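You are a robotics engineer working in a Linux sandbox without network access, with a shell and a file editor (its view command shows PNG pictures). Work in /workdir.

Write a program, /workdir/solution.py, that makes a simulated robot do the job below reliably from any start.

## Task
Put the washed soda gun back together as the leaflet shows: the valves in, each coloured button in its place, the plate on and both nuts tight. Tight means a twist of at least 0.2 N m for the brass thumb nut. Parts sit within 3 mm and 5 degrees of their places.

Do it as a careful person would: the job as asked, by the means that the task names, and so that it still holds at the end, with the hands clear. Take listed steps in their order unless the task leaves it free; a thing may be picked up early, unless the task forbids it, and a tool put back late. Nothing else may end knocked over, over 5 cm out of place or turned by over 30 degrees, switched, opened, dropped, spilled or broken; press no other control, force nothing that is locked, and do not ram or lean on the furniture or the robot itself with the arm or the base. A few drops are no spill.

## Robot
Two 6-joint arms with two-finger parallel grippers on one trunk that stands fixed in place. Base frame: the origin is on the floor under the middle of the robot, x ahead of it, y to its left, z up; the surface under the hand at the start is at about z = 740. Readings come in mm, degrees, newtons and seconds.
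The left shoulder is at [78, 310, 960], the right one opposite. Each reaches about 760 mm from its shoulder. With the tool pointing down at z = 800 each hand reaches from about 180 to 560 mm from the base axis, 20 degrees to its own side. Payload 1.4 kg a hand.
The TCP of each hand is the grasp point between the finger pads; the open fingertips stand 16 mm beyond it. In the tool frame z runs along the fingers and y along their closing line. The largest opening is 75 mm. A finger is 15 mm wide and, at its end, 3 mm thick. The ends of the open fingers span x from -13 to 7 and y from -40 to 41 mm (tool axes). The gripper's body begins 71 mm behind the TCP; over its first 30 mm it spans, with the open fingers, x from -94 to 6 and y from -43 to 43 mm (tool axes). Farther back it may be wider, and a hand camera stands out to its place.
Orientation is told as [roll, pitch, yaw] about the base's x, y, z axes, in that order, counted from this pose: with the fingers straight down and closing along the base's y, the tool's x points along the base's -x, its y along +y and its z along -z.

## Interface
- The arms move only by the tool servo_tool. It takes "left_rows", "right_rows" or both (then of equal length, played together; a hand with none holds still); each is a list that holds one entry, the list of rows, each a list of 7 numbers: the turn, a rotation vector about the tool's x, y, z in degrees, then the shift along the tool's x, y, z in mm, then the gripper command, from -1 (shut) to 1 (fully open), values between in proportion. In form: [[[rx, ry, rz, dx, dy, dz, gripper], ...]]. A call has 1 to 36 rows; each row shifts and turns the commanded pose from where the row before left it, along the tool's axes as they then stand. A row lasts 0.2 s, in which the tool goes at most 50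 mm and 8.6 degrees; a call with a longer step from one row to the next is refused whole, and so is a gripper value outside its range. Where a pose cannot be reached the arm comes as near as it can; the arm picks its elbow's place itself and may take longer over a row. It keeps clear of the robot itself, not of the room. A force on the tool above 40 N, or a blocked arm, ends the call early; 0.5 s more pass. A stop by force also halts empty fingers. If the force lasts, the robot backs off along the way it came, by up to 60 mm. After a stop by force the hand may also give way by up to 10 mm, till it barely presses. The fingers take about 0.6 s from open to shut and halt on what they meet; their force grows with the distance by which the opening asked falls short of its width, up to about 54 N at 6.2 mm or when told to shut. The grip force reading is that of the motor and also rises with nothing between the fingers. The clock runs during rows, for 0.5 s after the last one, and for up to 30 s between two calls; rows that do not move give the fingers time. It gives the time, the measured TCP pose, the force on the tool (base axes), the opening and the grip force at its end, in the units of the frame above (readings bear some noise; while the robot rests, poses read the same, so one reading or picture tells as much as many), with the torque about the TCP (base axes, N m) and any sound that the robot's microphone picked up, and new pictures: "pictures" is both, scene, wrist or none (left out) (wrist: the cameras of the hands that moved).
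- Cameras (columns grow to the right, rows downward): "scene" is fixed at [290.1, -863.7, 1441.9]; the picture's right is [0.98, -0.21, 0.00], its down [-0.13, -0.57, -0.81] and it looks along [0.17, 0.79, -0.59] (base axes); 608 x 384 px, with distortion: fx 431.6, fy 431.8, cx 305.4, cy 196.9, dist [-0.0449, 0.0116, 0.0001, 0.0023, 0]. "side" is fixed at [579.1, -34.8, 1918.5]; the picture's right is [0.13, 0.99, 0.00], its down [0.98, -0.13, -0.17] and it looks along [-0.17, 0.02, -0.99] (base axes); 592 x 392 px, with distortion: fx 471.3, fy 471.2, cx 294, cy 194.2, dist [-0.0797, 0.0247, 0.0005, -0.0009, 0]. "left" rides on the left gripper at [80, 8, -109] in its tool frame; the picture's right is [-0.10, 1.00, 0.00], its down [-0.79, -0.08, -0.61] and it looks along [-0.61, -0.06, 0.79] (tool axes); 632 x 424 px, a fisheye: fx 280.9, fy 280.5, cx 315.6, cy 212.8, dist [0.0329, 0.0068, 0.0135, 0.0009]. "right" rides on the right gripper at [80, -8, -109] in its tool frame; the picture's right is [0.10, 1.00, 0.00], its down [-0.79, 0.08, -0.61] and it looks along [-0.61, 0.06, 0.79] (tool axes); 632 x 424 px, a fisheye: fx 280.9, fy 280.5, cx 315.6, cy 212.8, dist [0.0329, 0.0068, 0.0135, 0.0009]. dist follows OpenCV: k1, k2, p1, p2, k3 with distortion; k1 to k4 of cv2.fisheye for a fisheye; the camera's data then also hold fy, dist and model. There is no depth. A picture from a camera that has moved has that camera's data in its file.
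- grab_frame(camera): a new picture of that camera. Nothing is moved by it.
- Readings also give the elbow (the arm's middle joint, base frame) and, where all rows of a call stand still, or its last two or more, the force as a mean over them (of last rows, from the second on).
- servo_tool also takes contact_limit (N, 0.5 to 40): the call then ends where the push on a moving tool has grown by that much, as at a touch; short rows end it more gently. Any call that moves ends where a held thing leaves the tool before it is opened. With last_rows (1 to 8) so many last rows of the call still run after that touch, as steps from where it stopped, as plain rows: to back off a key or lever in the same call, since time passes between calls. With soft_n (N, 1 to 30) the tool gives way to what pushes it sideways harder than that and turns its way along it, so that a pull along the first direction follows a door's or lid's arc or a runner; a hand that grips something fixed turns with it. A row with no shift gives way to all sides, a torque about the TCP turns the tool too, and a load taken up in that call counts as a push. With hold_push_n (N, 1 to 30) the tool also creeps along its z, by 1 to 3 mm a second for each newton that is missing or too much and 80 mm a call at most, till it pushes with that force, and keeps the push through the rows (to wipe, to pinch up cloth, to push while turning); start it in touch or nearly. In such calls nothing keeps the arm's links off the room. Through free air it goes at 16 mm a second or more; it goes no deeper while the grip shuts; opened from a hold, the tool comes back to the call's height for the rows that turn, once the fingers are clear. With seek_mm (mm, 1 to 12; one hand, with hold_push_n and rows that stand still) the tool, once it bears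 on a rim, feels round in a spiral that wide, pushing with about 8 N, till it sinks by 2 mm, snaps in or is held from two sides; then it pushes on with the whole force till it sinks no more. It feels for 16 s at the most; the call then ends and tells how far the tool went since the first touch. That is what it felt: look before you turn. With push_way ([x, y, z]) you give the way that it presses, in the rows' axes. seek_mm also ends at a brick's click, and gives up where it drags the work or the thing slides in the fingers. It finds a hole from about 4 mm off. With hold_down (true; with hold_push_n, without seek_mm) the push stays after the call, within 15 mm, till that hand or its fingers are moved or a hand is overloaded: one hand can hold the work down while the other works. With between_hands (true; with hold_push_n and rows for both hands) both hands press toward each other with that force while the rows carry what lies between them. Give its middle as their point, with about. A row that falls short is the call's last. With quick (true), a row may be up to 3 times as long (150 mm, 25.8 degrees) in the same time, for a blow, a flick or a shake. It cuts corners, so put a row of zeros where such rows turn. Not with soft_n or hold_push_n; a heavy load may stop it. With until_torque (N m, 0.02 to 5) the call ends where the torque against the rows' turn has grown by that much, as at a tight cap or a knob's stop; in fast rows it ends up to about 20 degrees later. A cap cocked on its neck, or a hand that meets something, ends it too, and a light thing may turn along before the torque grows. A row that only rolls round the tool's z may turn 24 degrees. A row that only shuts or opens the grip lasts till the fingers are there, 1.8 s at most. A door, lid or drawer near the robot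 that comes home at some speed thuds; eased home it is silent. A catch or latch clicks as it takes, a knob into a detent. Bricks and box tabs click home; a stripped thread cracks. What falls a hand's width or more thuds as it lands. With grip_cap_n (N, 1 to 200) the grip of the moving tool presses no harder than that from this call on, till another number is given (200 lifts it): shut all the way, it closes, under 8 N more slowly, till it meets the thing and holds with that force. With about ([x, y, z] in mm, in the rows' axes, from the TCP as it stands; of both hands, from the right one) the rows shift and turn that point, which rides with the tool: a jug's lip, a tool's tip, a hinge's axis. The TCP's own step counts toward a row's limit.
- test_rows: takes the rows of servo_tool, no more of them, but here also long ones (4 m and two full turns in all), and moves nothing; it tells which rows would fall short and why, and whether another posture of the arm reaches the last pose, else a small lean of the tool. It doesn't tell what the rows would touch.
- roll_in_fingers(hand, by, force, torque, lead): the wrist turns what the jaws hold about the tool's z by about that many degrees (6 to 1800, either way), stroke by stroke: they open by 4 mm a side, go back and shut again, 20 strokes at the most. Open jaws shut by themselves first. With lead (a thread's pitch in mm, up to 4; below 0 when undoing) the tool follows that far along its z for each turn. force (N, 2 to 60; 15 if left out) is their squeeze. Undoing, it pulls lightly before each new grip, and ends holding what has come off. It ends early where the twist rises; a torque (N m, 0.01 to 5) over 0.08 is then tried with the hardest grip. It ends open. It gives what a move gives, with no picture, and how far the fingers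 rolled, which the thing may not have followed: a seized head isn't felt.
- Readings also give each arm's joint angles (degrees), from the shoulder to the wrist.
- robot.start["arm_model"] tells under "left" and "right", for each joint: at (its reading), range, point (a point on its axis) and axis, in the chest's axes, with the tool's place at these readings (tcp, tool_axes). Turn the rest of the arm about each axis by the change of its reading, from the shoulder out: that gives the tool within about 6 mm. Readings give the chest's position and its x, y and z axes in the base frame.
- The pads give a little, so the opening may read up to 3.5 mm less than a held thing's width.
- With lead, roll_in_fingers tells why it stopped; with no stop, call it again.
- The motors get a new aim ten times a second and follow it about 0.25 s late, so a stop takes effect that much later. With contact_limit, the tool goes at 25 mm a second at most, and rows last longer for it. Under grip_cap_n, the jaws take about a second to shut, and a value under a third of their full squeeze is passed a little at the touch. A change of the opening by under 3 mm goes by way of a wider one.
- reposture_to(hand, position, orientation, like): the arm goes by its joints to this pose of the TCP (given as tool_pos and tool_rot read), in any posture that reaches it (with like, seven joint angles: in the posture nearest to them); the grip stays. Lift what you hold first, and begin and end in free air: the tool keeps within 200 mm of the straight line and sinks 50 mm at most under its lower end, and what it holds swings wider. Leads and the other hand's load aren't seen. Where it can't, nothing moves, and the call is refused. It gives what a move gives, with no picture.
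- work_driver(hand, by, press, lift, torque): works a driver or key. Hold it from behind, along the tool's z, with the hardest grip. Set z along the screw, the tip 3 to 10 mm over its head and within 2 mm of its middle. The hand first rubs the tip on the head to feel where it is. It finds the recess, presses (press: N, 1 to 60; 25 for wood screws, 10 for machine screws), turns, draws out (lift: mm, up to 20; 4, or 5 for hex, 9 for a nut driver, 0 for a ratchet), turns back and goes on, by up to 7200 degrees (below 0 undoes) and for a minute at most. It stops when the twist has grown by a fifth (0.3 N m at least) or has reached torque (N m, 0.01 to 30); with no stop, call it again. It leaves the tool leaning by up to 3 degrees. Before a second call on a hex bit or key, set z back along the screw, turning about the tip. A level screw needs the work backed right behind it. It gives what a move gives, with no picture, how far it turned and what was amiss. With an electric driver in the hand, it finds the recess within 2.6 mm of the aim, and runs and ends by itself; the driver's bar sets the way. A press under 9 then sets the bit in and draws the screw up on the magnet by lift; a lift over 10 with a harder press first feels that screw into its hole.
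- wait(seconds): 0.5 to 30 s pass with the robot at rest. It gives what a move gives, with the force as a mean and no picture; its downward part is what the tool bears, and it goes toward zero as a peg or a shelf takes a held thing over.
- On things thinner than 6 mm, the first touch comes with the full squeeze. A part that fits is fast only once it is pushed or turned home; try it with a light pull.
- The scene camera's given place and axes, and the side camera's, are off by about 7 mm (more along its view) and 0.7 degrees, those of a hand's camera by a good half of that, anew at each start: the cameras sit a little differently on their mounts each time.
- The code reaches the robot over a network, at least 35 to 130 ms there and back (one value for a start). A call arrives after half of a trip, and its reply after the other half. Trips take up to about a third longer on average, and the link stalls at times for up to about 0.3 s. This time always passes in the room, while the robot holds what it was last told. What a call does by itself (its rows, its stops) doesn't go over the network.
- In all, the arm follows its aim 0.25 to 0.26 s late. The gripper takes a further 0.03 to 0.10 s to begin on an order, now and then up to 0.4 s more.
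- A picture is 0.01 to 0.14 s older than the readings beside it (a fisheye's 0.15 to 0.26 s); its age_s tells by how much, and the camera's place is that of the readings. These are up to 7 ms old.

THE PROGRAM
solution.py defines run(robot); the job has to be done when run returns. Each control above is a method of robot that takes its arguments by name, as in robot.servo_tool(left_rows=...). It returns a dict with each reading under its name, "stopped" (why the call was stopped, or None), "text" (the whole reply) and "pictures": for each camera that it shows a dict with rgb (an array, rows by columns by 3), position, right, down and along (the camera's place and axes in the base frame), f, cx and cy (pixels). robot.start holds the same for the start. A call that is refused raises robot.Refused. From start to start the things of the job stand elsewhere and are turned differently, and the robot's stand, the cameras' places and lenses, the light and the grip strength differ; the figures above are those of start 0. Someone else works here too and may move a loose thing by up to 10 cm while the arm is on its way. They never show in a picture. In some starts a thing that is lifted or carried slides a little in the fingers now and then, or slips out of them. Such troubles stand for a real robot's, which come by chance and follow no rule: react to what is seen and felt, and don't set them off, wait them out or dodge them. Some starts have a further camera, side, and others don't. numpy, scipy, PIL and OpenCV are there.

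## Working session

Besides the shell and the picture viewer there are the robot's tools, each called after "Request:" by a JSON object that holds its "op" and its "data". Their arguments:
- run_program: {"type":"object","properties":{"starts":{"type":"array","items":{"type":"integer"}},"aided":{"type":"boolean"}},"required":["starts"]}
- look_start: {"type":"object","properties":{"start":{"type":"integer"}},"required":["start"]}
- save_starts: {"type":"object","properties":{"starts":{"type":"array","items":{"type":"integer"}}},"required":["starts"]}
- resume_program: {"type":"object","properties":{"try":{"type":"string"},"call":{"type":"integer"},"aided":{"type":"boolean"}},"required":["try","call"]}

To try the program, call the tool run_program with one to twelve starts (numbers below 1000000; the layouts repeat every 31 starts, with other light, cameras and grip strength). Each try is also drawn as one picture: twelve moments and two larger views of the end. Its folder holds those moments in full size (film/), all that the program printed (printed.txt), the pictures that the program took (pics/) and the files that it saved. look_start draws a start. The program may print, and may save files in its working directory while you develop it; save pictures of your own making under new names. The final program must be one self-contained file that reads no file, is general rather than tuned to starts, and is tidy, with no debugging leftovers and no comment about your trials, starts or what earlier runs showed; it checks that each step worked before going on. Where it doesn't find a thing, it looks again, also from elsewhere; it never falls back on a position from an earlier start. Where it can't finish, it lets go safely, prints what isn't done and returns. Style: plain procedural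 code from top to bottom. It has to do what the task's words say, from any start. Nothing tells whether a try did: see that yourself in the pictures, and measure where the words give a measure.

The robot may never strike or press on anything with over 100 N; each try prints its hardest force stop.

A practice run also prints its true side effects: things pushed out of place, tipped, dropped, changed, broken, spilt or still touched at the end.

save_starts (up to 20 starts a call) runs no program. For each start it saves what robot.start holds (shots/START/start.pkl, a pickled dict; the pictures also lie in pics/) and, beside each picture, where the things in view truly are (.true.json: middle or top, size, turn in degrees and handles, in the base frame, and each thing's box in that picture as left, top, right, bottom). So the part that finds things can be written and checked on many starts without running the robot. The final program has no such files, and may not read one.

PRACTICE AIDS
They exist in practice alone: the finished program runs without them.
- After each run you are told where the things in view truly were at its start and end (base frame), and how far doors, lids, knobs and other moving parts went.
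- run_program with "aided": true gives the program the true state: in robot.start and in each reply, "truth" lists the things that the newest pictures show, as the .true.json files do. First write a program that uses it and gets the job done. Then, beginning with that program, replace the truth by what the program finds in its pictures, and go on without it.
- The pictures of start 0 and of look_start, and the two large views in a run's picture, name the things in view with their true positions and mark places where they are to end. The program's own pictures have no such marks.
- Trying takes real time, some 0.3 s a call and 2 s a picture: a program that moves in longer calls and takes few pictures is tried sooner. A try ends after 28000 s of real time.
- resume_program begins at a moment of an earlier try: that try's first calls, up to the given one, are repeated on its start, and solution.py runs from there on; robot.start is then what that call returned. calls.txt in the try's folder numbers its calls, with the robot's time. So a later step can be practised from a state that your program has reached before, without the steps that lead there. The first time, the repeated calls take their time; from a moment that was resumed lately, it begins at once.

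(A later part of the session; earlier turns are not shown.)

```bash
cd /workdir; cat src/b_vision.py; cat src/c_parts.py
```

```text
# ---------------------------------------------------------------- pictures

def new_view(hand, reply):
    picture = reply['pictures'][hand]
    view = dict(hand=hand, joints=read_joints(reply, hand), play=np.zeros(6), width=reply[hand + '_width'],
                rgb=picture['rgb'], focal=np.array([picture['f'], picture['fy']]),
                centre=np.array([picture['cx'], picture['cy']]), lens=np.array(picture['dist']))
    usual = np.median(picture['rgb'][:300:4, 80:-80:4], axis=(0, 1)) + 10
    view['level'], view['balance'] = usual.mean(), (usual.mean() / usual).astype(np.float32)
    aim(view)
    return view


def aim(view):
    """Sets a view's hand and camera by the calibration as it stands."""
    hand = view['hand']
    view['p'], view['R'] = tool_pose(hand, view['joints'] + job.offsets[hand] + view['play'])
    view['eye'], view['axes'] = place_on(view, job.mount[hand]['p']), view['R'] @ job.mount[hand]['R']


def lens_bend(view, angle):
    k, square = view['lens'], angle * angle
    return 1 + square * (k[0] + square * (k[1] + square * (k[2] + square * k[3])))


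def project(view, points):
    local = (points - view['eye']) @ view['axes']
    off = np.hypot(local[..., 0], local[..., 1]) + 1e-9
    angle = np.arctan2(off, local[..., 2])
    return local[..., :2] * (angle * lens_bend(view, angle) / off)[..., None] * view['focal'] + view['centre']


def sample(image, pixels):
    flat = np.zeros((-(-pixels[..., 0].size // 1000) * 1000 + 1000, 2), np.float32)
    flat[:pixels[..., 0].size] = pixels.reshape(-1, 2)
    found = cv2.remap(image, flat.reshape(-1, 1000, 2), None, cv2.INTER_LINEAR)
    return found.reshape(len(flat), -1)[:pixels[..., 0].size].reshape(pixels.shape[:-1] + image.shape[2:])


def smoothed(view, blur=0.6):
    return cv2.GaussianBlur(view['rgb'] * view['balance'], (0, 0), blur)


def finger_corners(width, side):
    z, back, inner, outer = FINGER.T
    return np.vstack([np.c_[x, side * (width / 2 + y), z] for x in (FINGER_FRONT + 0 * z, back) for y in (inner, outer)])


def open_area(view, margin=3):
    """Mask of the pixels that show neither the hand nor the rim of the lens."""
    mask = np.zeros(view['rgb'].shape[:2], np.uint8)
    cv2.circle(mask, tuple(int(c) for c in view['centre']), int(1.1 * view['focal'][0]), 1, -1)
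    palm = np.array([(x, y, z) for x in (-94, 8) for y in (-40, 0, 40) for z in (-66, -95)], float)
    for corners in (palm, finger_corners(view['width'], 1), finger_corners(view['width'], -1)):
        for part in (corners[corners[:, 2] >= -20], corners[corners[:, 2] <= -20]):
            if len(part):
                cv2.fillConvexPoly(mask, cv2.convexHull(project(view, place_on(view, part)).round().astype(np.int32)), 0)
    return cv2.erode(mask, np.ones((2 * margin + 1,) * 2, np.uint8), borderValue=0)


def in_sight(view, area, points, things):
    seen = np.ones(len(points), bool) if area is None else sample(area, project(view, points)) > 0
    sight = unit(points - view['eye'])
    for thing in things:
        middle = thing['p'] - view['eye']
        near = seen & (middle @ middle - np.maximum(sight @ middle, 0) ** 2 < RADIUS[thing['kind']] ** 2)
        if near.any():
            seen[near] = ~hidden_by(thing, points[near], view['eye'])
    return seen


# ---------------------------------------------------------------- the edges that things show
# An edge point is a row: place, direction, weight, shade. Seen from outside, the picture is
# brighter to the left of the direction for shade 1 and darker for -1; 0 leaves it open.

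def polyline(corners, step, weight=1.0, shade=0):
    rows = []
    for a, b in zip(corners, corners[1:]):
        a, b = np.array(a, float), np.array(b, float)
        count = max(1, round(length(b - a) / step))
        rows += [np.r_[a + (b - a) * (k + 0.5) / count, unit(b - a), weight, shade] for k in range(count)]
    return np.array(rows)


def rim(middle, radius, step, weight=1.0, shade=0):
    count = max(8, int(2 * np.pi * radius / step))
    angle, zero = np.arange(count) * 2 * np.pi / count, np.zeros(count)
    cos, sin = np.cos(angle), np.sin(angle)
    return np.c_[middle + radius * np.c_[cos, sin, zero], -sin, cos, zero, zero + weight, zero + shade]


def top_outline(solid, step, weight=1.0, shade=0):
    x, y, _, z, half_x, half_y, radius = solid
    corners = [(x + sx * (half_x - radius) + radius * np.cos(a), y + sy * (half_y - radius) + radius * np.sin(a), z)
               for k, (sx, sy) in enumerate([(1, 1), (-1, 1), (-1, -1), (1, -1)]) for a in (k + np.arange(3) / 2) * np.pi / 2]
    return polyline(corners + corners[:1], step, weight, shade)


def flanks(solid, eye, step, weight):
    """The two sides of a round prism as they are seen from the eye."""
    x, y, bottom, top, radius = solid[:5]
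    side = unit(np.array([y - eye[1], eye[0] - x, 0])) * radius
    steep = max(0.2, length(unit(eye - [x, y, top])[:2]))
    heights = np.arange(bottom + 0.7, top - 0.5, step / steep)
    return np.vstack([np.c_[[x, y, 0] + s * side + np.outer(heights, Z), np.tile(np.r_[Z, weight, 0], (len(heights), 1))]
                      for s in (-1, 1)])


def fixed_edges():
    side = [(x, -y, 0) for x, y in GUN_SIDE] + [(x, y, 0) for x, y in GUN_SIDE[::-1]]
    edges = {kind: [rim(z * Z, r, 1.3, weight) for r, z, weight in rims] for kind, rims in RIMS.items()}
    edges['plate'] = ([rim(p + 2.5 * Z, 9.15, 3) for p in PORTS] + [rim(p + 2.5 * Z, 3.5, 2) for p in STUDS]
                      + [top_outline(SOLIDS['plate'][0], 4, 0.5)])
    edges['board'] = ([top_outline(SOLIDS['board'][0], 8, 0.7, 1), top_outline(SOLIDS['board'][1], 8, 0.3, 1)]
                      + [rim(p, 4.5, 3, 1, -1) for p in RACK_HOLES])
    edges['gun'] = ([rim(p, 4.3, 2, 1, -1) for p in PORTS] + [rim(p, 6.25, 2.5, 1, 1) for p in PORTS]
                    + [polyline(side + side[:1], 5, 0.3, -1)])
    edges['leaflet'] = [top_outline(SOLIDS['leaflet'][0], 10)]
    return {kind: np.vstack(rows) for kind, rows in edges.items()}


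EDGES = fixed_edges()


def edges_of(thing, view):
    """Edge points of a thing and of what is seated on it, in the base frame."""
    kind, eye = thing['kind'], (view['eye'] - thing['p']) @ thing['R']
    if kind == 'fingers':
        rows = []
        for side in (1, -1):
            front, outer, back, _ = finger_corners(view['width'], side).reshape(4, -1, 3)
            rows.append(polyline([*outer[3:], front[-1]], 1.5, 1, -side))
            if view['width'] > 30:
                rows.append(polyline([front[-1], *back[:2:-1]], 1.5, 0.5, -side))
        rows = np.vstack(rows)
        rows[:, :3] -= job.mount[view['hand']]['p']
    else:
        round_ones = SOLIDS[kind] if kind in RIMS else SOLIDS[kind][6:8]
        rows = np.vstack([EDGES[kind]] + [flanks(solid, eye, 1.3, 1.3) for solid in round_ones if solid[3] - solid[2] > 3])
    rows = np.c_[place_on(thing, rows[:, :3]), rows[:, 3:6] @ thing['R'].T, rows[:, 6:]]
    return np.vstack([rows] + [edges_of(rider, view) for rider in thing['riders']])


def in_picture(view, rows):
    """Pixels of edge points, and their normals, which point to the left of the edge."""
    pixels = project(view, rows[..., :3])
    along = unit(project(view, rows[..., :3] + 0.05 * rows[..., 3:6]) - pixels)
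    return pixels, np.stack([along[..., 1], -along[..., 0]], -1)


def tint_of(kind, coarse):
    """The mix of colours in which a thing's shaded edges stand out; from afar the board is told by its blue alone."""
    return np.array([0.58] * 3 if kind != 'board' else [-1, 0, 1] if coarse else [-0.6, 0.2, 0.8], np.float32)


def nearest_edges(image, pixels, normals, shade, tint, reach):
    """How far along its normal each point is from an edge of the picture, and how clear that edge is."""
    steps = np.arange(-np.ceil(reach) - 2, np.ceil(reach) + 3)
    along = normals[:, ::-1] * [1, -1]
    strip = sample(image, pixels[:, None] + steps[:, None] * normals[:, None] + np.multiply.outer([-1, 0, 1], along)[:, :, None])
    slope = (strip[:, :, 2:] - strip[:, :, :-2]).mean(0) / 2
    askew = length(strip[2, :, 1:-1] - strip[0, :, 1:-1]) / 2
    strength = np.where(shade[:, None] == 0, length(slope), np.maximum(shade[:, None] * (slope @ tint), 0))
    clear = (strength ** 2 / (strength ** 2 + 2 * askew ** 2 + 20))[:, 1:-1]
    before, here, after = strength[:, :-2], strength[:, 1:-1], strength[:, 2:]
    offset = steps[2:-2] + np.clip(0.5 * (before - after) / np.minimum(before - 2 * here + after, -1e-6), -0.5, 0.5)
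    merit = (here >= before) * (here >= after) * clear * here ** 0.3 * np.exp(-0.7 * (offset / reach) ** 2)
    best = np.arange(len(pixels)), merit.argmax(1)
    return offset[best], clear[best] * (merit[best] > 0)


def camera_motion(view):
    """How the camera shifts and turns for one degree of each joint."""
    columns = []
    for step in np.eye(6) * 0.01:
        moved = dict(view, play=view['play'] + step)
        aim(moved)
        columns.append(np.r_[moved['eye'] - view['eye'], turn_of(moved['axes'] @ view['axes'].T)] / 0.01)
    return np.array(columns).T


def adjust(views, things, doubts, reaches, others=(), calibrate=False, axes=np.eye(3)):
    """Moves things till their edges lie on those of the pictures; returns for each the share that does.

    doubts tells how far each thing may be off, as three shifts along and three turns about the axes.
    With calibrate, the arms' joint offsets and each view's joint play are found along with them.
    """
    doubt, moved = list(np.broadcast_to(doubts, (len(things), 6))), [np.zeros(6)] * len(things)
    hands = sorted({view['hand'] for view in views})
    if calibrate:
        doubt += [[0.5, 1, 1, 2, 1.5, 2]] * len(hands) + [[0.12, 0.15, 0.15, 0.2, 0.2, 0.2]] * len(views)
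        moved += [job.offsets[hand] for hand in hands] + [view['play'] for view in views]
    stiff, moved = np.ravel(doubt) ** -2.0, np.ravel(moved)
    blockers = [one for thing in [*things, *others] for one in [thing] + thing['riders'] if one['kind'] in SOLIDS]
    sights = []
    for i, view in enumerate(views):
        area = open_area(view, 2) if blockers else np.ones(view['rgb'].shape[:2], np.uint8)
        for k, thing in enumerate(things):
            rows = edges_of(thing, view)
            rows = rows[in_sight(view, area, rows[:, :3], blockers)]
            rows[:, 6] *= np.minimum(1, 170 / length(rows[:, :3] - view['eye']))
            if len(rows):
                sights.append((i, k, (rows[:, :3] - thing['p']) @ thing['R'], rows[:, 3:6] @ thing['R'], rows[:, 6:]))
    motions = [camera_motion(view) for view in views] if calibrate else None
    for reach in reaches:
        normal_matrix, pull = np.diag(stiff), -stiff * moved
        matched, offered, shown = np.zeros(len(things)), np.zeros(len(things)), None
        for i, k, local, way, rest in sights:
            view, thing = views[i], things[k]
            if shown != i:
                shown, image = i, smoothed(view, max(0.6, reach / 10))
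            points = place_on(thing, local)
            pixels, normals = in_picture(view, np.c_[points, way @ thing['R'].T])
            miss, clear = nearest_edges(image, pixels, normals, rest[:, 1], tint_of(thing['kind'], reach > 8), reach)
            slope = ((project(view, points + 0.01 * np.eye(3)[:, None]) - pixels) * normals).sum(-1).T / 0.01
            jacobian, blocks = np.c_[slope @ axes, np.radians(np.cross(points - thing['p'], slope)) @ axes], [k]
            if calibrate:
                by_joint = -np.c_[slope, np.radians(np.cross(points - view['eye'], slope))] @ motions[i]
                jacobian = np.c_[jacobian, by_joint, by_joint]
                blocks += [len(things) + hands.index(view['hand']), len(things) + len(hands) + i]
            weight = rest[:, 0] * clear / (1 + (miss / (0.4 * reach)) ** 2) / max(1.2, 0.8 * reach) ** 2
            index = np.ravel(6 * np.array(blocks)[:, None] + np.arange(6))
            normal_matrix[np.ix_(index, index)] += jacobian.T @ (jacobian * weight[:, None])
            pull[index] += jacobian.T @ (weight * miss)
            matched[k] += rest[:, 0] @ (clear * np.exp(-0.5 * miss ** 2))
            offered[k] += rest[:, 0].sum()
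        step = np.linalg.solve(normal_matrix, pull)
        moved = moved + step
        for thing, change in zip(things, step.reshape(-1, 6)):
            shift_thing(thing, axes @ change[:3], turn(axes @ change[3:]))
        if calibrate:
            found = moved.reshape(-1, 6)[len(things):]
            job.offsets.update(zip(hands, found))
            for view, play in zip(views, found[len(hands):]):
                view['play'] = play
                aim(view)
    return matched / (offered + 3)


def find_mount(hand, views):
    """Corrects the camera's place on the hand by where its pictures show the fingers."""
    mount = job.mount[hand]
    fingers = new_thing('fingers', mount['p'], np.eye(3))
    adjust([dict(view, eye=mount['p'], axes=mount['R']) for view in views], [fingers],
           [4, 4, 4, 0.3, 0.3, 0.3], (20, 14, 9, 6, 4, 3, 2, 1.5, 1.5))
    job.mount[hand] = dict(p=mount['p'] + (mount['p'] - fingers['p']) @ fingers['R'], R=fingers['R'].T @ mount['R'])
    for view in views:
        aim(view)


def locate(kind, views, height, cell):
    """Searches the whole table for a flat thing whose top is at this height; it may come out end for end."""
    xs, ys = [start + cell * np.arange(cv2.getOptimalDFTSize(int(span / cell))) for start, span in ((80, 760), (-560, 1120))]
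    grid = np.stack([*np.meshgrid(xs, ys), np.full((len(ys), len(xs)), height)], -1)
    rows = EDGES[kind]
    power = 1 if rows[:, 7].any() else 2
    field, count = 0, 0.3
    for view in views:
        pixels = project(view, grid)
        weight = cv2.erode(sample(open_area(view), pixels), np.ones((5, 5), np.uint8))
        weight = weight * np.minimum(1, 300 / length(grid - view['eye'])) ** 2
        plan = cv2.GaussianBlur(sample(smoothed(view, cell / 3) @ tint_of(kind, True), pixels), (0, 0), 0.8)
        slope = cv2.Sobel(plan, -1, 1, 0) + 1j * cv2.Sobel(plan, -1, 0, 1)
        field, count = field + weight * (slope / np.sqrt(np.abs(slope) ** 2 + 40 ** 2)) ** power, count + weight
    spectrum = fft2((field / count).astype(np.complex64))
    best = -np.inf, None
    for yaw in np.arange(-180, 0, 1.2 * cell if kind != 'board' else 2):
        R = about(Z, yaw)
        column, row = np.rint(rows[:, :3] @ R.T / cell)[:, :2].astype(int).T
        left = 1j * (rows[:, 3:6] @ R.T @ [1, 1j, 0])
        pattern = np.zeros(spectrum.shape, np.complex64)
        np.add.at(pattern, (row, column), (left * rows[:, 7] if power == 1 else left ** 2) * rows[:, 6])
        scores = ifft2(spectrum * fft2(pattern).conj()).real
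        if scores.max() > best[0]:
            best = scores.max(), new_thing(kind, grid.reshape(-1, 3)[scores.argmax()] - SOLIDS[kind][0, 3] * Z, R)
    return best[1]


def right_way_round(views, thing, doubt, reaches, others=()):
    """Fits a thing as it is and end for end; returns the better of the two and its share of matched edges."""
    both = [new_thing(thing['kind'], thing['p'], thing['R'] @ about(Z, angle)) for angle in (0, 180)]
    shares = [adjust(views, [one], doubt, reaches, others)[0] for one in both]
    return both[int(np.argmax(shares))], max(shares)


def find_board(hand, views):
    """Finds the board together with the arm's joint offsets, trying several guesses of the wrist's."""
    best = 0, None
    for flex, side in ((0, 0), (4, 0), (-4, 0), (0, 4), (0, -4), (7, 0), (-7, 0)):
        job.offsets[hand] = np.array([0.0, 0, 0, flex, side, 0])
        for view in views:
            view['play'] = np.zeros(6)
            aim(view)
        board = locate('board', views, BOARD, 8)
        adjust(views, [board], [30, 30, 0.1, 0.05, 0.05, 8], (30, 25, 20, 14, 10), calibrate=True)
        share = adjust(views, [board], [30, 30, 0.1, 0.05, 0.05, 8], (7, 5, 4, 3, 2), calibrate=True)[0]
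        if share > best[0]:
            best = share, board, job.offsets[hand], [view['play'] for view in views]
        if share > 0.55:
            break
    share, board, job.offsets[hand], plays = best
    for view, play in zip(views, plays):
        view['play'] = play
        aim(view)
    return board, share


# ---------------------------------------------------------------- finding the small parts

LYING_TILT = {'valve': 84, 'button': 96, 'nut': 90}
SURE = 0.42


def find_leaflet(views):
    """Fits the leaflet, which stands behind the board's right half and leans back."""
    guesses = [new_thing('leaflet', place_on(job.board, [x, 270, 120]), job.board['R'] @ about(X, 61)) for x in (265, 310, 355, 400)]
    shares = [adjust(views, [one], [40, 40, 2, 2, 2, 8], (28, 20, 12, 7, 4, 2.5), [job.gun])[0] for one in guesses]
    return guesses[int(np.argmax(shares))]


def study(view):
    """Adds to a view the maps by which small parts are told: edge directions, cornerness and colour."""
    image = np.sqrt(smoothed(view) + 10) * 16
    slope = cv2.Scharr(image, -1, 1, 0) / 32 + 1j * cv2.Scharr(image, -1, 0, 1) / 32
    direction, energy = (slope ** 2).sum(2), (np.abs(slope) ** 2).sum(2)
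    maps = np.dstack([direction.real, direction.imag, energy]).astype(np.float32)
    wide = cv2.GaussianBlur(maps, (0, 0), 3.5)
    corner = np.log1p(np.maximum(0.47 * wide[..., 2] - length(wide[..., :2]) / 2, 0) / 6)
    rgb = smoothed(view)
    vivid = np.clip((1 - (rgb.min(2) + 12) / (rgb.max(2) + 12) - 0.25) / 0.2, 0, 1)
    area = open_area(view)[..., None]
    direction = np.dstack([maps[..., :2] / (maps[..., 2:] + 30) * area, area])
    return {**view, 'wide area': open_area(view, 7), 'direction': direction, 'corner': corner, 'vivid': vivid}


def part_at(kind, spot, axis, ground):
    return new_thing(kind, [spot[0], spot[1], ground + resting_height(kind, axis)], swing(Z, axis))


def axes_at(tilt, step):
    return about(Z, np.arange(0, 360, step)) @ about(Y, tilt) @ Z


def inner_points(part):
    """Points inside a part, wide enough apart to tell the colour of most of its picture."""
    return place_on(part, [(0.5 * solid[4] * x, 0.5 * solid[4] * y, z) for solid in SOLIDS[part['kind']]
                           for z in np.arange(solid[2] + 2.5, solid[3] - 2, 3.5) for x, y in ((1, 0), (0, 1), (-1, 0), (0, -1))])


def likeness(views, part, shifts, others):
    """How well the pictures show the part at each of these shifts from its place."""
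    total, count = 0, 0.05
    for view in views:
        rows = edges_of(part, view)
        rows = rows[~hidden_by(part, rows[:, :3], view['eye'])]
        weights = rows[:, 6] / rows[:, 6].sum() * in_sight(view, None, rows[:, :3], others)
        pixels, normals = in_picture(view, rows)
        moves = (project(view, part['p'] + shifts) - project(view, part['p']))[:, None]
        wanted = np.c_[normals[:, 0] ** 2 - normals[:, 1] ** 2, 2 * normals[:, 0] * normals[:, 1]] * weights[:, None]
        found = sample(view['direction'], pixels + moves)
        seen = found[..., 2] @ weights
        vivid = sample(view['vivid'], project(view, inner_points(part)) + moves).mean(1)
        amiss = vivid if part['kind'] == 'valve' else 1 - vivid
        near = min(1, 200 / length(part['p'] - view['eye'])) ** 3
        total = total + near * (found[..., :2].reshape(len(shifts), -1) @ wanted.ravel() - 0.3 * amiss * seen)
        count = count + near * (0.75 * seen + 0.25)
    return total / count


def best_match(views, guesses, span, step, others=(), plane=(X, Y)):
    """The best of these guesses, shifted in the plane to where it scores highest."""
    steps = np.arange(-span, span + 0.01, step)
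    shifts = np.stack(np.meshgrid(steps, steps), -1).reshape(-1, 2) @ plane
    scores = np.array([likeness(views, part, shifts, others) for part in guesses])
    k, shift = np.unravel_index(scores.argmax(), scores.shape)
    return dict(guesses[k], p=guesses[k]['p'] + shifts[shift], score=scores[k, shift])


def tilt_of(part):
    return angle_between(part['R'][:, 2], Z)


def polish(views, part, others):
    """Fits a part that rests on something closely, and scores it anew."""
    loose = 0.2 if abs(tilt_of(part) - 90) > 85 else 4
    adjust(views, [part], [2.5, 2.5, 0.6 + loose / 8, loose, loose, 10], (2.5, 2, 1.5), others)
    return dict(part, score=best_match(views, [part], 0.6, 0.6, others)['score'])


def identify(views, spot, kinds, span):
    """The small part, in the pose, that explains the pictures of this spot best."""
    others = [thing for thing in (job.board, job.gun, job.plate) if distance_to(thing, spot + 3 * Z) < 60]
    ground = spot[2] - 10
    found = [best_match(views, [part_at(kind, spot, Z, ground)], span, 1.5, others) for kind in kinds]
    best = polish(views, max(found, key=lambda part: part['score']), others)
    if best['score'] > SURE + 0.1:
        return best
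    kinds = [kind for kind in kinds if (kind == 'valve') == (best['kind'] == 'valve')]
    for leaning in (False, True):
        if leaning and (best['score'] > SURE or abs(distance_to(job.board, np.r_[spot[:2], BOARD - 5])) > 20):
            break
        for kind in kinds:
            rings = [axes_at(tilt, 30) for tilt in (35, 60, 130)] if leaning else [[-Z], axes_at(LYING_TILT[kind], 20)]
            for axes in rings:
                guesses = [part_at(kind, spot, axis, TABLE if leaning else ground) for axis in axes]
                other = best_match(views, guesses, span, 2, others)
                if other['score'] > best['score'] - 0.12:
                    other = polish(views, other, others)
                    best = other if other['score'] > best['score'] + 0.02 else best
    return best


def sight_weights(view, points):
    """How well a view shows each of these points: 0 if hidden, 1 from close by."""
    seen = in_sight(view, view['wide area'], points, [job.gun, job.leaflet])
    return seen * np.minimum(1, 200 / length(points - view['eye'])) ** 2


def clearest(views, point, count=3):
    weights = np.array([sight_weights(view, point[None])[0] for view in views])
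    return [views[k] for k in np.argsort(-weights)[:count] if weights[k] > 0.4 * weights.max()]


def table_grid(cell):
    """Points 10 mm over the table and over all that is low on it, as far round the board as a part may get."""
    xs, ys = np.meshgrid(np.arange(-480, 480, cell), np.arange(-200, 330, cell))
    points = place_on(job.board, np.stack([xs, ys, 0 * xs + 30], -1))
    points[..., 2] = ground_at(points) + 10
    return points


def likely_spots(views):
    """Places where all views that see them show something small, the clearest first."""
    grid = table_grid(3.0)
    coarse, total, count = grid[::2, ::2], 0, 0.15
    for view in views:
        weight = cv2.resize(sight_weights(view, coarse.reshape(-1, 3)).reshape(coarse.shape[:2]), grid.shape[1::-1])
        total, count = total + weight * sample(view['corner'], project(view, grid)), count + weight
    vote = (total / count).astype(np.float32)
    peaks = (vote == cv2.dilate(vote, np.ones((5, 5), np.uint8))) & (vote > 1.5)
    return grid[peaks][np.argsort(-vote[peaks])]


def colour_of(views, part):
    """A button's colour, as logarithms: red over green, green over blue, and brightness against the table."""
    found = []
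    for view in views:
        rgb = sample(view['rgb'], project(view, inner_points(part))) * view['balance'] + 8
        rgb = np.log(np.median(rgb[np.argsort(rgb.min(1) / rgb.max(1))[:len(rgb) * 2 // 3]], axis=0))
        found.append([rgb[0] - rgb[1], rgb[1] - rgb[2], rgb.max() - np.log(view['level'])])
    return np.mean(found, axis=0)
```

```bash
cd /workdir; cat dev/h.py dev/t.py dev/m6.py dev/m11.py dev/m12.py; cat dev/arm.py dev/aid.py
```

```text
import sys, glob, pickle, json, time; sys.path.insert(0,'/workdir/dev'); sys.path.insert(0,'/workdir')
for f in sorted(glob.glob('/workdir/src/[a-f]_*.py')): exec(compile(open(f).read(),f,'exec'))
from mont import mont
import t as tt
np.set_printoptions(precision=2,suppress=True,linewidth=170)
cv2.setNumThreads(1)
def reset(start):
    job.offsets={h:np.zeros(6) for h in HANDS}; job.mount={}
    for h in HANDS:
        pic=start['pictures'][h]; p,R=tool_pose(h,read_joints(start,h))
        job.mount[h]=dict(p=(pic['position']-p)@R,R=R.T@turn(turn_of(np.array([pic['right'],pic['down'],pic['along']]).T)))
def load(s):
    D=tt.data(s); reset(D[0][1]); V=[]
    for h,r,p in D:
        v=new_view(h,r); v['tag']=r.get('tag'); v['width']-=2*(v['width']<1); V.append(v)
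    return V
def draw(v,things,scale=2,others=(),mask=True):
    im=cv2.resize(v['rgb'][...,::-1],None,fx=scale,fy=scale,interpolation=cv2.INTER_CUBIC)
    B=[o for t in [*things,*others] for o in [t]+t['riders'] if o['kind'] in SOLIDS]
    for t in things:
        rows=edges_of(t,v)
        if t['kind']!='fingers': rows=rows[in_sight(v,open_area(v,2),rows[:,:3],B)]
        if not len(rows): continue
        for u in project(v,rows[:,:3]):
            x,y=np.rint((u+.5)*scale-.5).astype(int)
            if 0<=x<im.shape[1] and 0<=y<im.shape[0]: im[y:y+1+(scale<3),x:x+1+(scale<3)]=(0,255,0) if t['kind']!='button' else (255,0,255)
    if mask: cv2.drawContours(im,cv2.findContours(cv2.resize(open_area(v),None,fx=scale,fy=scale,interpolation=0),1,1)[0],-1,(0,0,255),1)
    return im
def fingers_in(v): return new_thing('fingers',v['eye'],v['R'])
def kind_of(t): return 'valve' if 'valve' in t['name'] else 'nut' if 'nut' in t['name'] else 'button' if 'gun button' in t['name'] else 'plate' if 'plate' in t['name'] else 'gun' if 'body' in t['name'] else None
def booted(s):
    D=tt.data(s); (board,plate,gun,shift),job.offsets,job.mount,V=pickle.load(open('/tmp/boot%d.pkl'%s,'rb'))
    for v,(h,r,p) in zip(V,D): v['rgb']=p['rgb']; v['level']=new_view(h,r)['level']
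    T=tt.truth(s); tp=[t for t in T if 'plate' in t['name']][0]
    R=about(Z,(bearing(plate['R'][:,0])-tp['yaw']+90)%180-90)
    parts=[dict(t,kind=kind_of(t),p=(np.array(t['centre'])-np.r_[tp['centre'][:2],761.5])@R.T+plate['p']) for t in T if kind_of(t) in RIMS]
    return V,board,plate,gun,parts
import sys; sys.path.insert(0,'/workdir/dev'); sys.path.insert(0,'/workdir')
from kin import *
from mont import mont
import pickle, glob, json
from scipy.optimize import least_squares
np.set_printoptions(precision=2,suppress=True,linewidth=170)
def cam_of(p): return np.array(p['position'],float), np.array([p['right'],p['down'],p['along']],float).T
def proj(p,X,C=None):
    c,R=C or cam_of(p)
    x=(np.atleast_2d(X)-c)@R
    r=np.hypot(x[:,0],x[:,1])+1e-9; th=np.arctan2(r,x[:,2]); k=p['dist']
    d=th*(1+k[0]*th**2+k[1]*th**4+k[2]*th**6+k[3]*th**8)/r
    return np.c_[p['f']*x[:,0]*d+p['cx'],p['fy']*x[:,1]*d+p['cy']]
def ray(p,uv):
    uv=np.atleast_2d(uv).astype(float)
    x=(uv[:,0]-p['cx'])/p['f']; y=(uv[:,1]-p['cy'])/p['fy']; d=np.hypot(x,y)+1e-9; th=d.copy(); k=p['dist']
    for i in range(20): th=d/(1+k[0]*th**2+k[1]*th**4+k[2]*th**6+k[3]*th**8)
    return np.c_[x/d*np.sin(th),y/d*np.sin(th),np.cos(th)]
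def truth(i):
    T={}
    for f in glob.glob(f'/workdir/shots/{i}/pics/*.true.json'):
        for t in json.load(open(f))['things']:
            if 'tilt' in t: T[(t['name'],tuple(t['centre']))]=t
    return [t for k,t in sorted(T.items())]
STARTS=[0,3,4,5,8,10,13,18,24,25,26,29]
def data(s,run='007'):
    out=[]
    for f in sorted(glob.glob(f'/workdir/runs/{run}_start{s}/r*.pkl')):
        r=pickle.load(open(f,'rb'))
        for h in ('left','right'):
            if h in r['pictures']: out.append((h,r,r['pictures'][h]))
    return out
def crop(im,u,n,s=3):
    x,y=int(u[0]),int(u[1]); P=cv2.copyMakeBorder(im,n,n,n,n,0); x=np.clip(x,0,im.shape[1]);y=np.clip(y,0,im.shape[0])
    return cv2.resize(P[y:y+2*n,x:x+2*n],None,fx=s,fy=s,interpolation=cv2.INTER_CUBIC)
from h import *
def yaw(t): return bearing(t['R'][:,0])
def boot(s,V,say=True):
    S=[v for v in V[:10]]; t0=time.time(); B=[]
    for h in HANDS: find_mount(h,[v for v in S if v['hand']==h])
    t1=time.time()
    for h in HANDS: B.append(find_board(h,[v for v in S if v['hand']==h]))
    board=B[0][0]; db=B[1][0]['p']-board['p']; board['p']=board['p']+db/2; t2=time.time()
    q=adjust(S,[board],[30,30,.1,.05,.05,8],(14,10,7,5,4,3),calibrate=True); t3=time.time()
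    plate=locate('plate',S,764,2.5); t4=time.time(); gun=locate('gun',S,838,2.); t5=time.time()
    both=[new_thing('gun',gun['p'],gun['R']@about(Z,a)) for a in (0,180)]; sh=[adjust(S,[o],[5,5,3,2,2,5],(4,3,2))[0] for o in both]; gun=both[np.argmax(sh)]
    q=adjust(S,[board,plate,gun],[[30,30,.1,.05,.05,8],[5,5,.5,.2,.2,5],[5,5,3,2,2,5]],(4,3,2,2,1.5),calibrate=True); t6=time.time()
    T=tt.truth(s); tp=[t for t in T if 'plate' in t['name']][0]; tg=[t for t in T if 'body' in t['name']][0]
    shift=plate['p']-np.r_[tp['centre'][:2],761.5]; gp=np.r_[tg['centre'][:2],tg['centre'][2]+33]+about(Z,tg['yaw'])@[-26,0,0]
    if say: print(s,'%.2f %.2f'%(B[0][1],B[1][1]),db[:2].round(),q,'gun',(gun['p']-gp-shift*[1,1,0]).round(1),round(yaw(gun)-tg['yaw'],1),np.array(sh),np.diff([t0,t1,t2,t3,t4,t5,t6]).round(1))
    return board,plate,gun,shift
if __name__=='__main__':
  for s in tt.STARTS:
    V=load(s); out=boot(s,V)
    for v in V: aim(v); v.pop('rgb')
    pickle.dump((out,job.offsets,job.mount,V),open('/tmp/boot%d.pkl'%s,'wb'))
from h import *
COL=[]
for s in map(int,sys.argv[2:]):
    V,job.board,job.plate,job.gun,parts=booted(s); job.leaflet=find_leaflet(V[2:10]); t0=time.time()
    S=[study(v) for v in V[:int(sys.argv[1])]]; t1=time.time(); spots=likely_spots(S); t2=time.time(); F=[]
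    for sp in spots:
        W=clearest(S,sp)
        if not W or any(length((sp-f['p'])[:2])<14 and f['score']>SURE for f in F): continue
        f=identify(W,sp,list(RIMS),10.5); f['W']=W; F.append(f)
    F.sort(key=lambda f:-f['score']); G=[]
    for f in F:
        if all(length(f['p']-g['p'])>16 for g in G): G.append(f)
    out=[]
    for t in parts:
        f=min(G,key=lambda f:length(f['p']-t['p'])); d=length(f['p']-t['p']); f['true']=f.get('true') or d<12
        good=d<7 and f['kind']==t['kind'] and abs(tilt_of(f)-t['tilt'])<20
        out.append('%s%d'%(t['kind'][0],f['score']*100)+('' if good else '[t%d->%s%d d%d]'%(t['tilt'],f['kind'][0],tilt_of(f),d)))
        if d<12 and t['kind']=='button': COL.append((t['name'].split()[0],colour_of(f['W'],f)))
    print(s,len(spots),np.diff([t0,t1,t2,time.time()]).round(),' '.join(sorted(out)),'| false',' '.join('%s%d@%s'%(f['kind'][0],f['score']*100,((f['p']-job.board['p'])@job.board['R'])[:2].astype(int)) for f in G if not f.get('true') and f['score']>.27))
pickle.dump(COL,open('/tmp/col%s_%s.pkl'%(sys.argv[1],sys.argv[2]),'wb'))
from h import *
ims=[]
def cropped(v,t,n=34,sc=3,both=True):
    u=project(v,t['p']); im=cv2.copyMakeBorder(v['rgb'][...,::-1],n,n,n,n,0); x,y=np.clip(np.rint(u).astype(int),0,[631,423])
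    a=cv2.resize(im[y:y+2*n,x:x+2*n],None,fx=sc,fy=sc,interpolation=cv2.INTER_CUBIC); b=a.copy()
    rows=edges_of(t,v); rows=rows[in_sight(v,open_area(v,2),rows[:,:3],[t]+t['riders'])]
    for q in (project(v,rows[:,:3])-[x-n,y-n]+.5)*sc-.5:
        i,j=np.rint(q).astype(int)
        if 0<=i<len(a) and 0<=j<len(a): b[j,i]=(0,255,0) if t['kind']=='valve' else (255,0,255)
    return np.hstack([a,b]) if both else b
if __name__=='__main__':
  for s in (13,26,25,24):
    V,job.board,job.plate,job.gun,parts=booted(s); seen=set()
    for v in V[10:]:
        tg=v['tag']; k=kind_of(tg)
        if k not in RIMS or (k,tg['tilt']) in seen or (s in (25,24) and tg['tilt']==0 and k!='valve'): continue
        seen.add((k,tg['tilt'])); t=min(parts,key=lambda t:length(np.array(t['centre'])-tg['centre']))
        g=750 if tg['foot_top_z'][0]>748 else 740; A=[Z] if tg['tilt']==0 else [-Z] if tg['tilt']==180 else axes_at(tg['tilt'],10)
        b=best_match([study(v)],[part_at(k,t['p'],a,g) for a in A],12,1.); q=adjust([v],[b],[2,2,.5,.3,.3,5],(2.5,2,1.5,1.5))
        im=cropped(v,b); cv2.putText(im,'%d t%d %.2f %.2f d%.0f'%(s,tg['tilt'],b['score'],q[0],length(b['p']-v['eye'])),(2,12),0,.45,(0,0,0)); ims.append(im)
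  mont(ims,4,'../v/a.png',.95)
import numpy as np, cv2, time, pickle, builtins
from scipy.spatial.transform import Rotation as Rot
def print(*a):
    with open('log.txt','a') as f: builtins.print(*a,file=f)
np.set_printoptions(precision=1,suppress=True,linewidth=170)
UP = np.array([0.0, 0.0, 1.0])
DOWN = np.diag([-1.0, 1.0, -1.0])
BASE = {'left': np.array([60.0, 300.0, 960.0]), 'right': np.array([60.0, -300.0, 960.0])}
PLAY = np.array([0.2, 0.6, 0.45, 0.35, 0.4, 0.3])
def turn(v): return cv2.Rodrigues(np.radians(np.asarray(v, float)))[0]
def turn_of(R): return Rot.from_matrix(R).as_rotvec(degrees=True)
def rx(a): return turn([a, 0, 0])
def ry(a): return turn([0, a, 0])
def rz(a): return turn([0, 0, a])
def attitude(yaw, lean): return rz(yaw) @ ry(-lean) @ DOWN
def from_rpy(r): return rz(r[2]) @ ry(r[1]) @ rx(r[0]) @ DOWN
def fk(hand, q):
    R = rz(q[0]) @ ry(q[1] + q[2] + q[3] - 180) @ rx(q[4]) @ DOWN @ rz(q[5])
    a = np.radians([q[1], q[1] + q[2] - 13.77, q[1] + q[2] + q[3]]); l = np.array([264, 252.3, 73.9])
    return BASE[hand] + rz(q[0]) @ [20 + l @ np.sin(a), 0, l @ np.cos(a)] + R @ [44.4, 0, 166.2], R
def ik(hand, p, R):
    w = np.asarray(p, float) - R @ [44.4, 0, 166.2] - BASE[hand]
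    az = np.degrees(np.arctan2(w[1], w[0]))
    L = rz(-az) @ R
    z = L[:, 2]
    side = np.degrees(np.arcsin(np.clip(z[1], -1, 1)))
    pitch = np.arctan2(z[0], -z[2])
    M = (ry(-np.degrees(pitch)) @ rx(side) @ DOWN).T @ L
    roll = np.degrees(np.arctan2(M[1, 0], M[0, 0]))
    r = np.hypot(w[0], w[1]) - 20 - 73.9 * np.sin(pitch)
    h = w[2] + 73.9 * np.cos(pitch)
    d = np.hypot(r, h)
    e = np.arccos(np.clip((d * d - 264.0 ** 2 - 252.3 ** 2) / (2 * 264.0 * 252.3), -1, 1))
    q2 = np.degrees(np.arctan2(r, h) - np.arctan2(252.3 * np.sin(e), 264 + 252.3 * np.cos(e)))
    q4 = np.degrees(e) + 13.77
    return np.array([az, q2, q4, 180 - np.degrees(pitch) - q2 - q4, side, roll]), 516.3 - d
def margin(hand, p, R):
    q, slack = ik(hand, p, R)
    return min(slack, 88 - abs(q[3]), 88 - abs(q[4]), 118 - abs(q[5]), 175 - q[2], 118 - q[1], q[1] + 88)
class S: pass
def read(r):
    S.last = r
    for h in BASE:
        S.q[h] = ik(h, r[h + '_tool_pos'], from_rpy(r[h + '_tool_rot']))[0]
def init(robot):
    S.robot = robot; S.q = {}; read(robot.start); S.n = 0
    S.cmd = dict(S.q); S.off = {h: np.zeros(6) for h in BASE}
    S.width = {h: robot.start[h + '_width'] for h in BASE}
def pose(h): return fk(h, S.q[h] + S.off[h])
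STIFF = np.array([1.4, 1.4, 1.4, 0.175, 0.175, 0.175])
def joints_for(h, p, R, push=0.0, at=(0, 0, 0)):
    q = ik(h, p, R)[0]
    if push:
        z = [(lambda a, B: (a + B @ at)[2])(*fk(h, q + e)) for e in np.vstack([np.zeros(6), np.eye(6) * 0.1])]
        q = q - push * (np.array(z[1:]) - z[0]) / np.radians(0.1) / 1000 / STIFF
    return q - S.off[h]
def follow(h, path, width=None, pic=False, **kw):
    if width is not None: S.width[h] = width
    rows = []; q0 = S.cmd[h]; p0, R0 = fk(h, q0)
    for q in path:
        for n in range(1, 80):
            poses = [(p0, R0)] + [fk(h, q0 + (q - q0) * (k + 1) / n) for k in range(n)]
            part = [[*turn_of(A.T @ B).tolist(), *(A.T @ (b - a)).tolist(), S.width[h] / 37.5 - 1] for (a, A), (b, B) in zip(poses, poses[1:])]
            if all(np.linalg.norm(r[:3]) < 8.4 and np.linalg.norm(r[3:6]) < 45 for r in part): break
        rows += part; q0 = q; p0, R0 = poses[-1]
    for i in range(0, len(rows), 36):
        r = S.robot.servo_tool(**{h + '_rows': [rows[i:i + 36]]}, pictures='wrist' if pic and i + 36 >= len(rows) else 'none', **kw)
        short = r['stopped'] or any('out of reach' in k for k in r)
        if short: break
    read(r); S.cmd[h] = S.q[h] if short else q0
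    say(h, r, pose(h)[0], 'cmd-', fk(h, q0 + S.off[h])[0] - pose(h)[0], turn_of(fk(h, q0 + S.off[h])[1] @ pose(h)[1].T))
    if pic: keep(r)
    return r
def straight(h, a, b, R, step=10, push=0.0):
    n = int(np.linalg.norm(np.subtract(b, a)) / step) + 1
    return [joints_for(h, a + np.subtract(b, a) * (k + 1) / n, R, push) for k in range(n)]
def go(h, p, R, width=None, pic=False, still=0, **kw):
    return follow(h, [joints_for(h, p, R)] * (1 + still), width, pic, **kw)
def lowering(h, p, R, rise=28):
    top = joints_for(h, p + rise * UP, R)
    return [top + 1.5 * np.array([1, 0, 0, 0, 1, 1])] * 2 + [top] * 2 + straight(h, p + rise * UP, p, R, 7.5)
def say(h, r, *a):
    print(h[0], 'clk', r['clock'], *a, 'F', r[h + '_contact_force'], 'M', r[h + '_moment'], 'w', r[h + '_width'], r[h + '_grasp_force'], r['stopped'] or '')
    for k in r:
        if not any(k.startswith(x) for x in ('left_','right_','chest','stopped','text','clock','truth','pictures')) and 'joints allow' not in k: print('   NOTE',k,r[k])
def keep(r):
    S.n += 1
    pickle.dump(r, open('r%03d.pkl' % S.n, 'wb'))
# aided helpers for physics tests
import sys, os; sys.path.insert(0,'/workdir/dev'); sys.path.insert(0,'/workdir')
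import a1, t as tt
from scipy.optimize import least_squares
np.set_printoptions(precision=1,suppress=True,linewidth=170)
def calibrate(robot,T,hands=('left',)):
    obs=[]
    for h in hands:
        s=1 if h=='left' else -1
        for p,y,l in (([290,330,960],0,5),([440,300,950],-30,12),([430,100,950],-20,12),([300,100,950],-60,5),([330,200,900],20,25),([330,100,860],-30,0)):
            r=go(h,np.array(p)*[1,s,1],attitude(y*s,l),width=45,pic=True,still=1); pic=r['pictures'][h]
            x,C,q,v,P=a1.pose_fit(pic,T); p0,R0=fk(h,S.q[h]); c,Rc=tt.cam_of(pic)
            if q>0.35: obs.append((h,S.q[h],R0.T@(c-p0),R0.T@Rc,v['c'],v['R'],np.linalg.cholesky(np.linalg.inv(C+np.diag([.5,.5,.5,.1,.1,.1])**2)).T))
    def res(x):
        e=[x/np.r_[[7,2,1],np.tile([.5,1,1,2,1.3,2.1,3,3,3,.35,.35,.35],2)]]
        for h,q,m,M,c,Rc,W in obs:
            y=x[3:15] if h=='left' else x[15:]; p,R=fk(h,q+y[:6])
            e.append(W@np.r_[p+R@(m+y[6:9])+x[:3]-c,turn_of(R@turn(y[9:])@M@Rc.T)])
        return np.concatenate(e)
    o=least_squares(res,np.zeros(27),loss='soft_l1'); x=o.x; print('calib',len(obs),x,o.cost)
    S.shift=x[:3]; S.off={'left':x[3:9],'right':x[15:21]}
    pickle.dump((S.shift,S.off),open('/workdir/dev/cal%d.pkl'%int(T[0]['centre'][0]),'wb'))
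def recal(T): S.shift,S.off=pickle.load(open('/workdir/dev/cal%d.pkl'%int(T[0]['centre'][0]),'rb'))
def near(name,p,r=None):
    T=[t for t in (r or S.last)['truth'] if name in t['name']]
    t=min(T,key=lambda t:np.linalg.norm(np.array(t['centre'])-S.shift-p))
    return np.array(t['centre'])-S.shift,t
def call(h,rows,pic=True,**kw):
    r=S.robot.servo_tool(**{h+'_rows':[rows]},pictures='wrist' if pic else 'none',**kw); read(r); say(h,r,'call',kw.keys(),pose(h)[0])
    if pic: keep(r)
    return r
def port(T,x,y):
    g=[t for t in T if 'body' in t['name']][0]
    return np.r_[g['centre'][:2],837]+rz(g['yaw'])@[x-26,y,0]-S.shift
def settle(h,p,R,width=None,n=2,pic=True):
    trim=np.array([0,0,-3.])
    for k in range(n):
        follow(h,lowering(h,p+trim+UP*(8 if k<n-1 else 0),R),width,pic=pic and k==n-1)
        if k<n-1: trim+=p+8*UP-pose(h)[0]
    return p+trim
def grip(h,w,n=1,pic=True,**kw): return follow(h,[S.cmd[h]]*n,w,pic,**kw)
def tr(name,p):
    m,t=near(name,p); print('   true',name,m-p,'yaw',t['yaw'],'tilt',t['tilt'],t['foot_top_z']); return m,t
def hover(h,name,goal,R,n=3,yaw=None):
    p,Q=pose(h); m,t=near(name,p); c=goal-R@Q.T@(m-p)+[0,0,2]
    for k in range(n):
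        follow(h,lowering(h,c,R),pic=True); m,t=tr(name,goal)
        e=goal-m; e[2]=0
        if yaw is not None:
            a=(yaw-t['yaw']+90)%180-90; R=rz(a)@R
        else: a=0
        if np.abs(e).max()<0.7 and abs(a)<.6: break
        c=c+e
    return c+UP*(goal-m)[2],R
def press(h,c,R,depth,F,at=(0,0,0),rise=True):
    e=c-UP*depth
    return follow(h,(lowering(h,c,R) if rise else [])+straight(h,c,e,R,4)+[joints_for(h,e,R,f,at) for f in np.linspace(0,F,4)[1:]]*1+[joints_for(h,e,R,F,at)],pic=True)
def let_go(h,w):
    p,R=pose(h); follow(h,[joints_for(h,p,R)]*2); grip(h,w,pic=False); follow(h,straight(h,p,p+UP*60,R,15),pic=True)
```

```bash
cd /workdir; ls /tmp/boot*.pkl; ls shots/3/pics; cat shots/3/pics/000_scene.true.json | head -c 3500; echo; cat lst.py; ls runs/007_start3 | head -50; du -sh runs; df -h /workdir | tail -1; cat mont.py
```

```text
/tmp/boot0.pkl
/tmp/boot10.pkl
/tmp/boot13.pkl
/tmp/boot18.pkl
/tmp/boot24.pkl
/tmp/boot25.pkl
/tmp/boot26.pkl
/tmp/boot29.pkl
/tmp/boot3.pkl
/tmp/boot4.pkl
/tmp/boot5.pkl
/tmp/boot8.pkl
000_left.json
000_left.png
000_left.true.json
000_right.json
000_right.png
000_right.true.json
000_scene.json
000_scene.png
000_scene.true.json
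000_side.json
000_side.png
000_side.true.json
{"time_s": 0.0, "things": [{"name": "soda gun body", "centre": [585.0, 53.0, 805.0], "size": [254.0, 90.0, 110.0], "yaw": -90.0, "tilt": 0, "foot_top_z": [750.0, 860.0], "box": [266, 151, 323, 235]}, {"name": "gun valve", "centre": [658.0, 397.0, 753.0], "size": [12.0, 12.0, 27.0], "yaw": 82.0, "tilt": 0, "foot_top_z": [740.0, 767.0]}, {"name": "blue gun button", "centre": [596.0, -327.0, 748.0], "size": [21.0, 21.0, 17.0], "yaw": 78.0, "tilt": 0, "foot_top_z": [740.0, 757.0], "box": [340, 309, 351, 322]}, {"name": "gun valve", "centre": [405.0, 112.0, 763.0], "size": [12.0, 12.0, 27.0], "yaw": 16.0, "tilt": 0, "foot_top_z": [750.0, 777.0], "box": [219, 192, 223, 202]}, {"name": "brown gun button", "centre": [411.0, -54.0, 758.0], "size": [21.0, 21.0, 17.0], "yaw": 137.0, "tilt": 0, "foot_top_z": [750.0, 767.0], "box": [229, 234, 238, 245]}, {"name": "gun valve", "centre": [694.0, 98.0, 753.0], "size": [12.0, 12.0, 27.0], "yaw": -158.0, "tilt": 0, "foot_top_z": [740.0, 767.0], "box": [325, 181, 329, 190]}, {"name": "yellow gun button", "centre": [371.0, 37.0, 758.0], "size": [21.0, 21.0, 17.0], "yaw": -174.0, "tilt": 0, "foot_top_z": [750.0, 767.0], "box": [208, 214, 216, 224]}, {"name": "gun valve", "centre": [481.0, 47.0, 763.0], "size": [12.0, 12.0, 27.0], "yaw": 97.0, "tilt": 0, "foot_top_z": [750.0, 777.0], "box": [252, 202, 256, 212]}, {"name": "green gun button", "centre": [434.0, -165.0, 758.0], "size": [21.0, 21.0, 17.0], "yaw": -39.0, "tilt": 0, "foot_top_z": [750.0, 767.0], "box": [247, 265, 256, 277]}, {"name": "gun valve", "centre": [515.0, 138.0, 763.0], "size": [12.0, 12.0, 27.0], "yaw": -122.0, "tilt": 0, "foot_top_z": [750.0, 777.0], "box": [258, 180, 263, 190]}, {"name": "red gun button", "centre": [335.0, -162.0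, 748.0], "size": [21.0, 21.0, 17.0], "yaw": -75.0, "tilt": 180, "foot_top_z": [740.0, 757.0], "box": [201, 275, 211, 287]}, {"name": "gun valve", "centre": [534.0, 212.0, 763.0], "size": [12.0, 12.0, 27.0], "yaw": 91.0, "tilt": 0, "foot_top_z": [750.0, 777.0], "box": [260, 165, 264, 174]}, {"name": "orange gun button", "centre": [619.0, -302.0, 749.0], "size": [21.0, 21.0, 17.0], "yaw": -4.0, "tilt": 95, "foot_top_z": [735.0, 764.0], "box": [346, 295, 358, 308]}, {"name": "button plate", "centre": [450.0, 205.0, 761.0], "size": [138.0, 58.0, 5.0], "yaw": -90.0, "tilt": 0, "foot_top_z": [759.0, 764.0], "box": [221, 162, 247, 192]}, {"name": "brass thumb nut", "centre": [542.0, -335.0, 751.0], "size": [26.0, 25.0, 22.0], "yaw": -83.0, "tilt": 0, "foot_top_z": [740.0, 762.0], "box": [315, 314, 328, 329]}, {"name": "brass thumb nut", "centre": [481.0, -161.0, 761.0], "size": [26.0, 25.0, 22.0], "yaw": -69.0, "tilt": 0, "foot_top_z": [750.0, 772.0], "box": [266, 256, 277, 270]}]}
import json,glob,pickle
for i in range(34):
    T={}
    for f in glob.glob(f'shots/{i}/pics/*.true.json'):
        for t in json.load(open(f))['things']:
            T[(t['name'],tuple(t['centre']))]=t
    s=pickle.load(open(f'shots/{i}/start.pkl','rb'))
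    print(i,len(T),len(s['pictures']),s['left_tool_pos'],s['right_tool_pos'])
    print('   ','|'.join(f"{t['name'].replace('gun ','').replace(' button','').replace('brass thumb ','')[:5]} {int(t['centre'][0])},{int(t['centre'][1])},{int(t['centre'][2])}"+(f" y{int(t['yaw'])}" if 'body' in t['name'] or 'plate' in t['name'] else '')+(f" T{t.get('tilt')}" if t.get('tilt',1) else '') for k,t in sorted(T.items())))
calls.txt
film
film.png
log.txt
pics
printed.txt
r001.pkl
r002.pkl
r003.pkl
r004.pkl
r005.pkl
r006.pkl
r007.pkl
r008.pkl
r009.pkl
r010.pkl
r011.pkl
r012.pkl
r013.pkl
r014.pkl
r015.pkl
r016.pkl
r017.pkl
r018.pkl
r019.pkl
r020.pkl
r021.pkl
solution.py
726M	runs
/dev/vda        252G  2.3G   79G   3% /
import sys, cv2, numpy as np
def mont(files,cols,out,scale=1.0,labels=None):
    ims=[cv2.imread(f) if isinstance(f,str) else f for f in files]
    h=max(i.shape[0] for i in ims); w=max(i.shape[1] for i in ims)
    rows=(len(ims)+cols-1)//cols
    M=np.zeros((rows*h,cols*w,3),np.uint8)
    for k,i in enumerate(ims):
        r,c=divmod(k,cols); M[r*h:r*h+i.shape[0],c*w:c*w+i.shape[1]]=i
        if labels: cv2.putText(M,str(labels[k]),(c*w+3,r*h+14),0,0.5,(0,255,0),1)
    if scale!=1: M=cv2.resize(M,None,fx=scale,fy=scale,interpolation=cv2.INTER_AREA if scale<1 else cv2.INTER_CUBIC)
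    cv2.imwrite(out,M)
```

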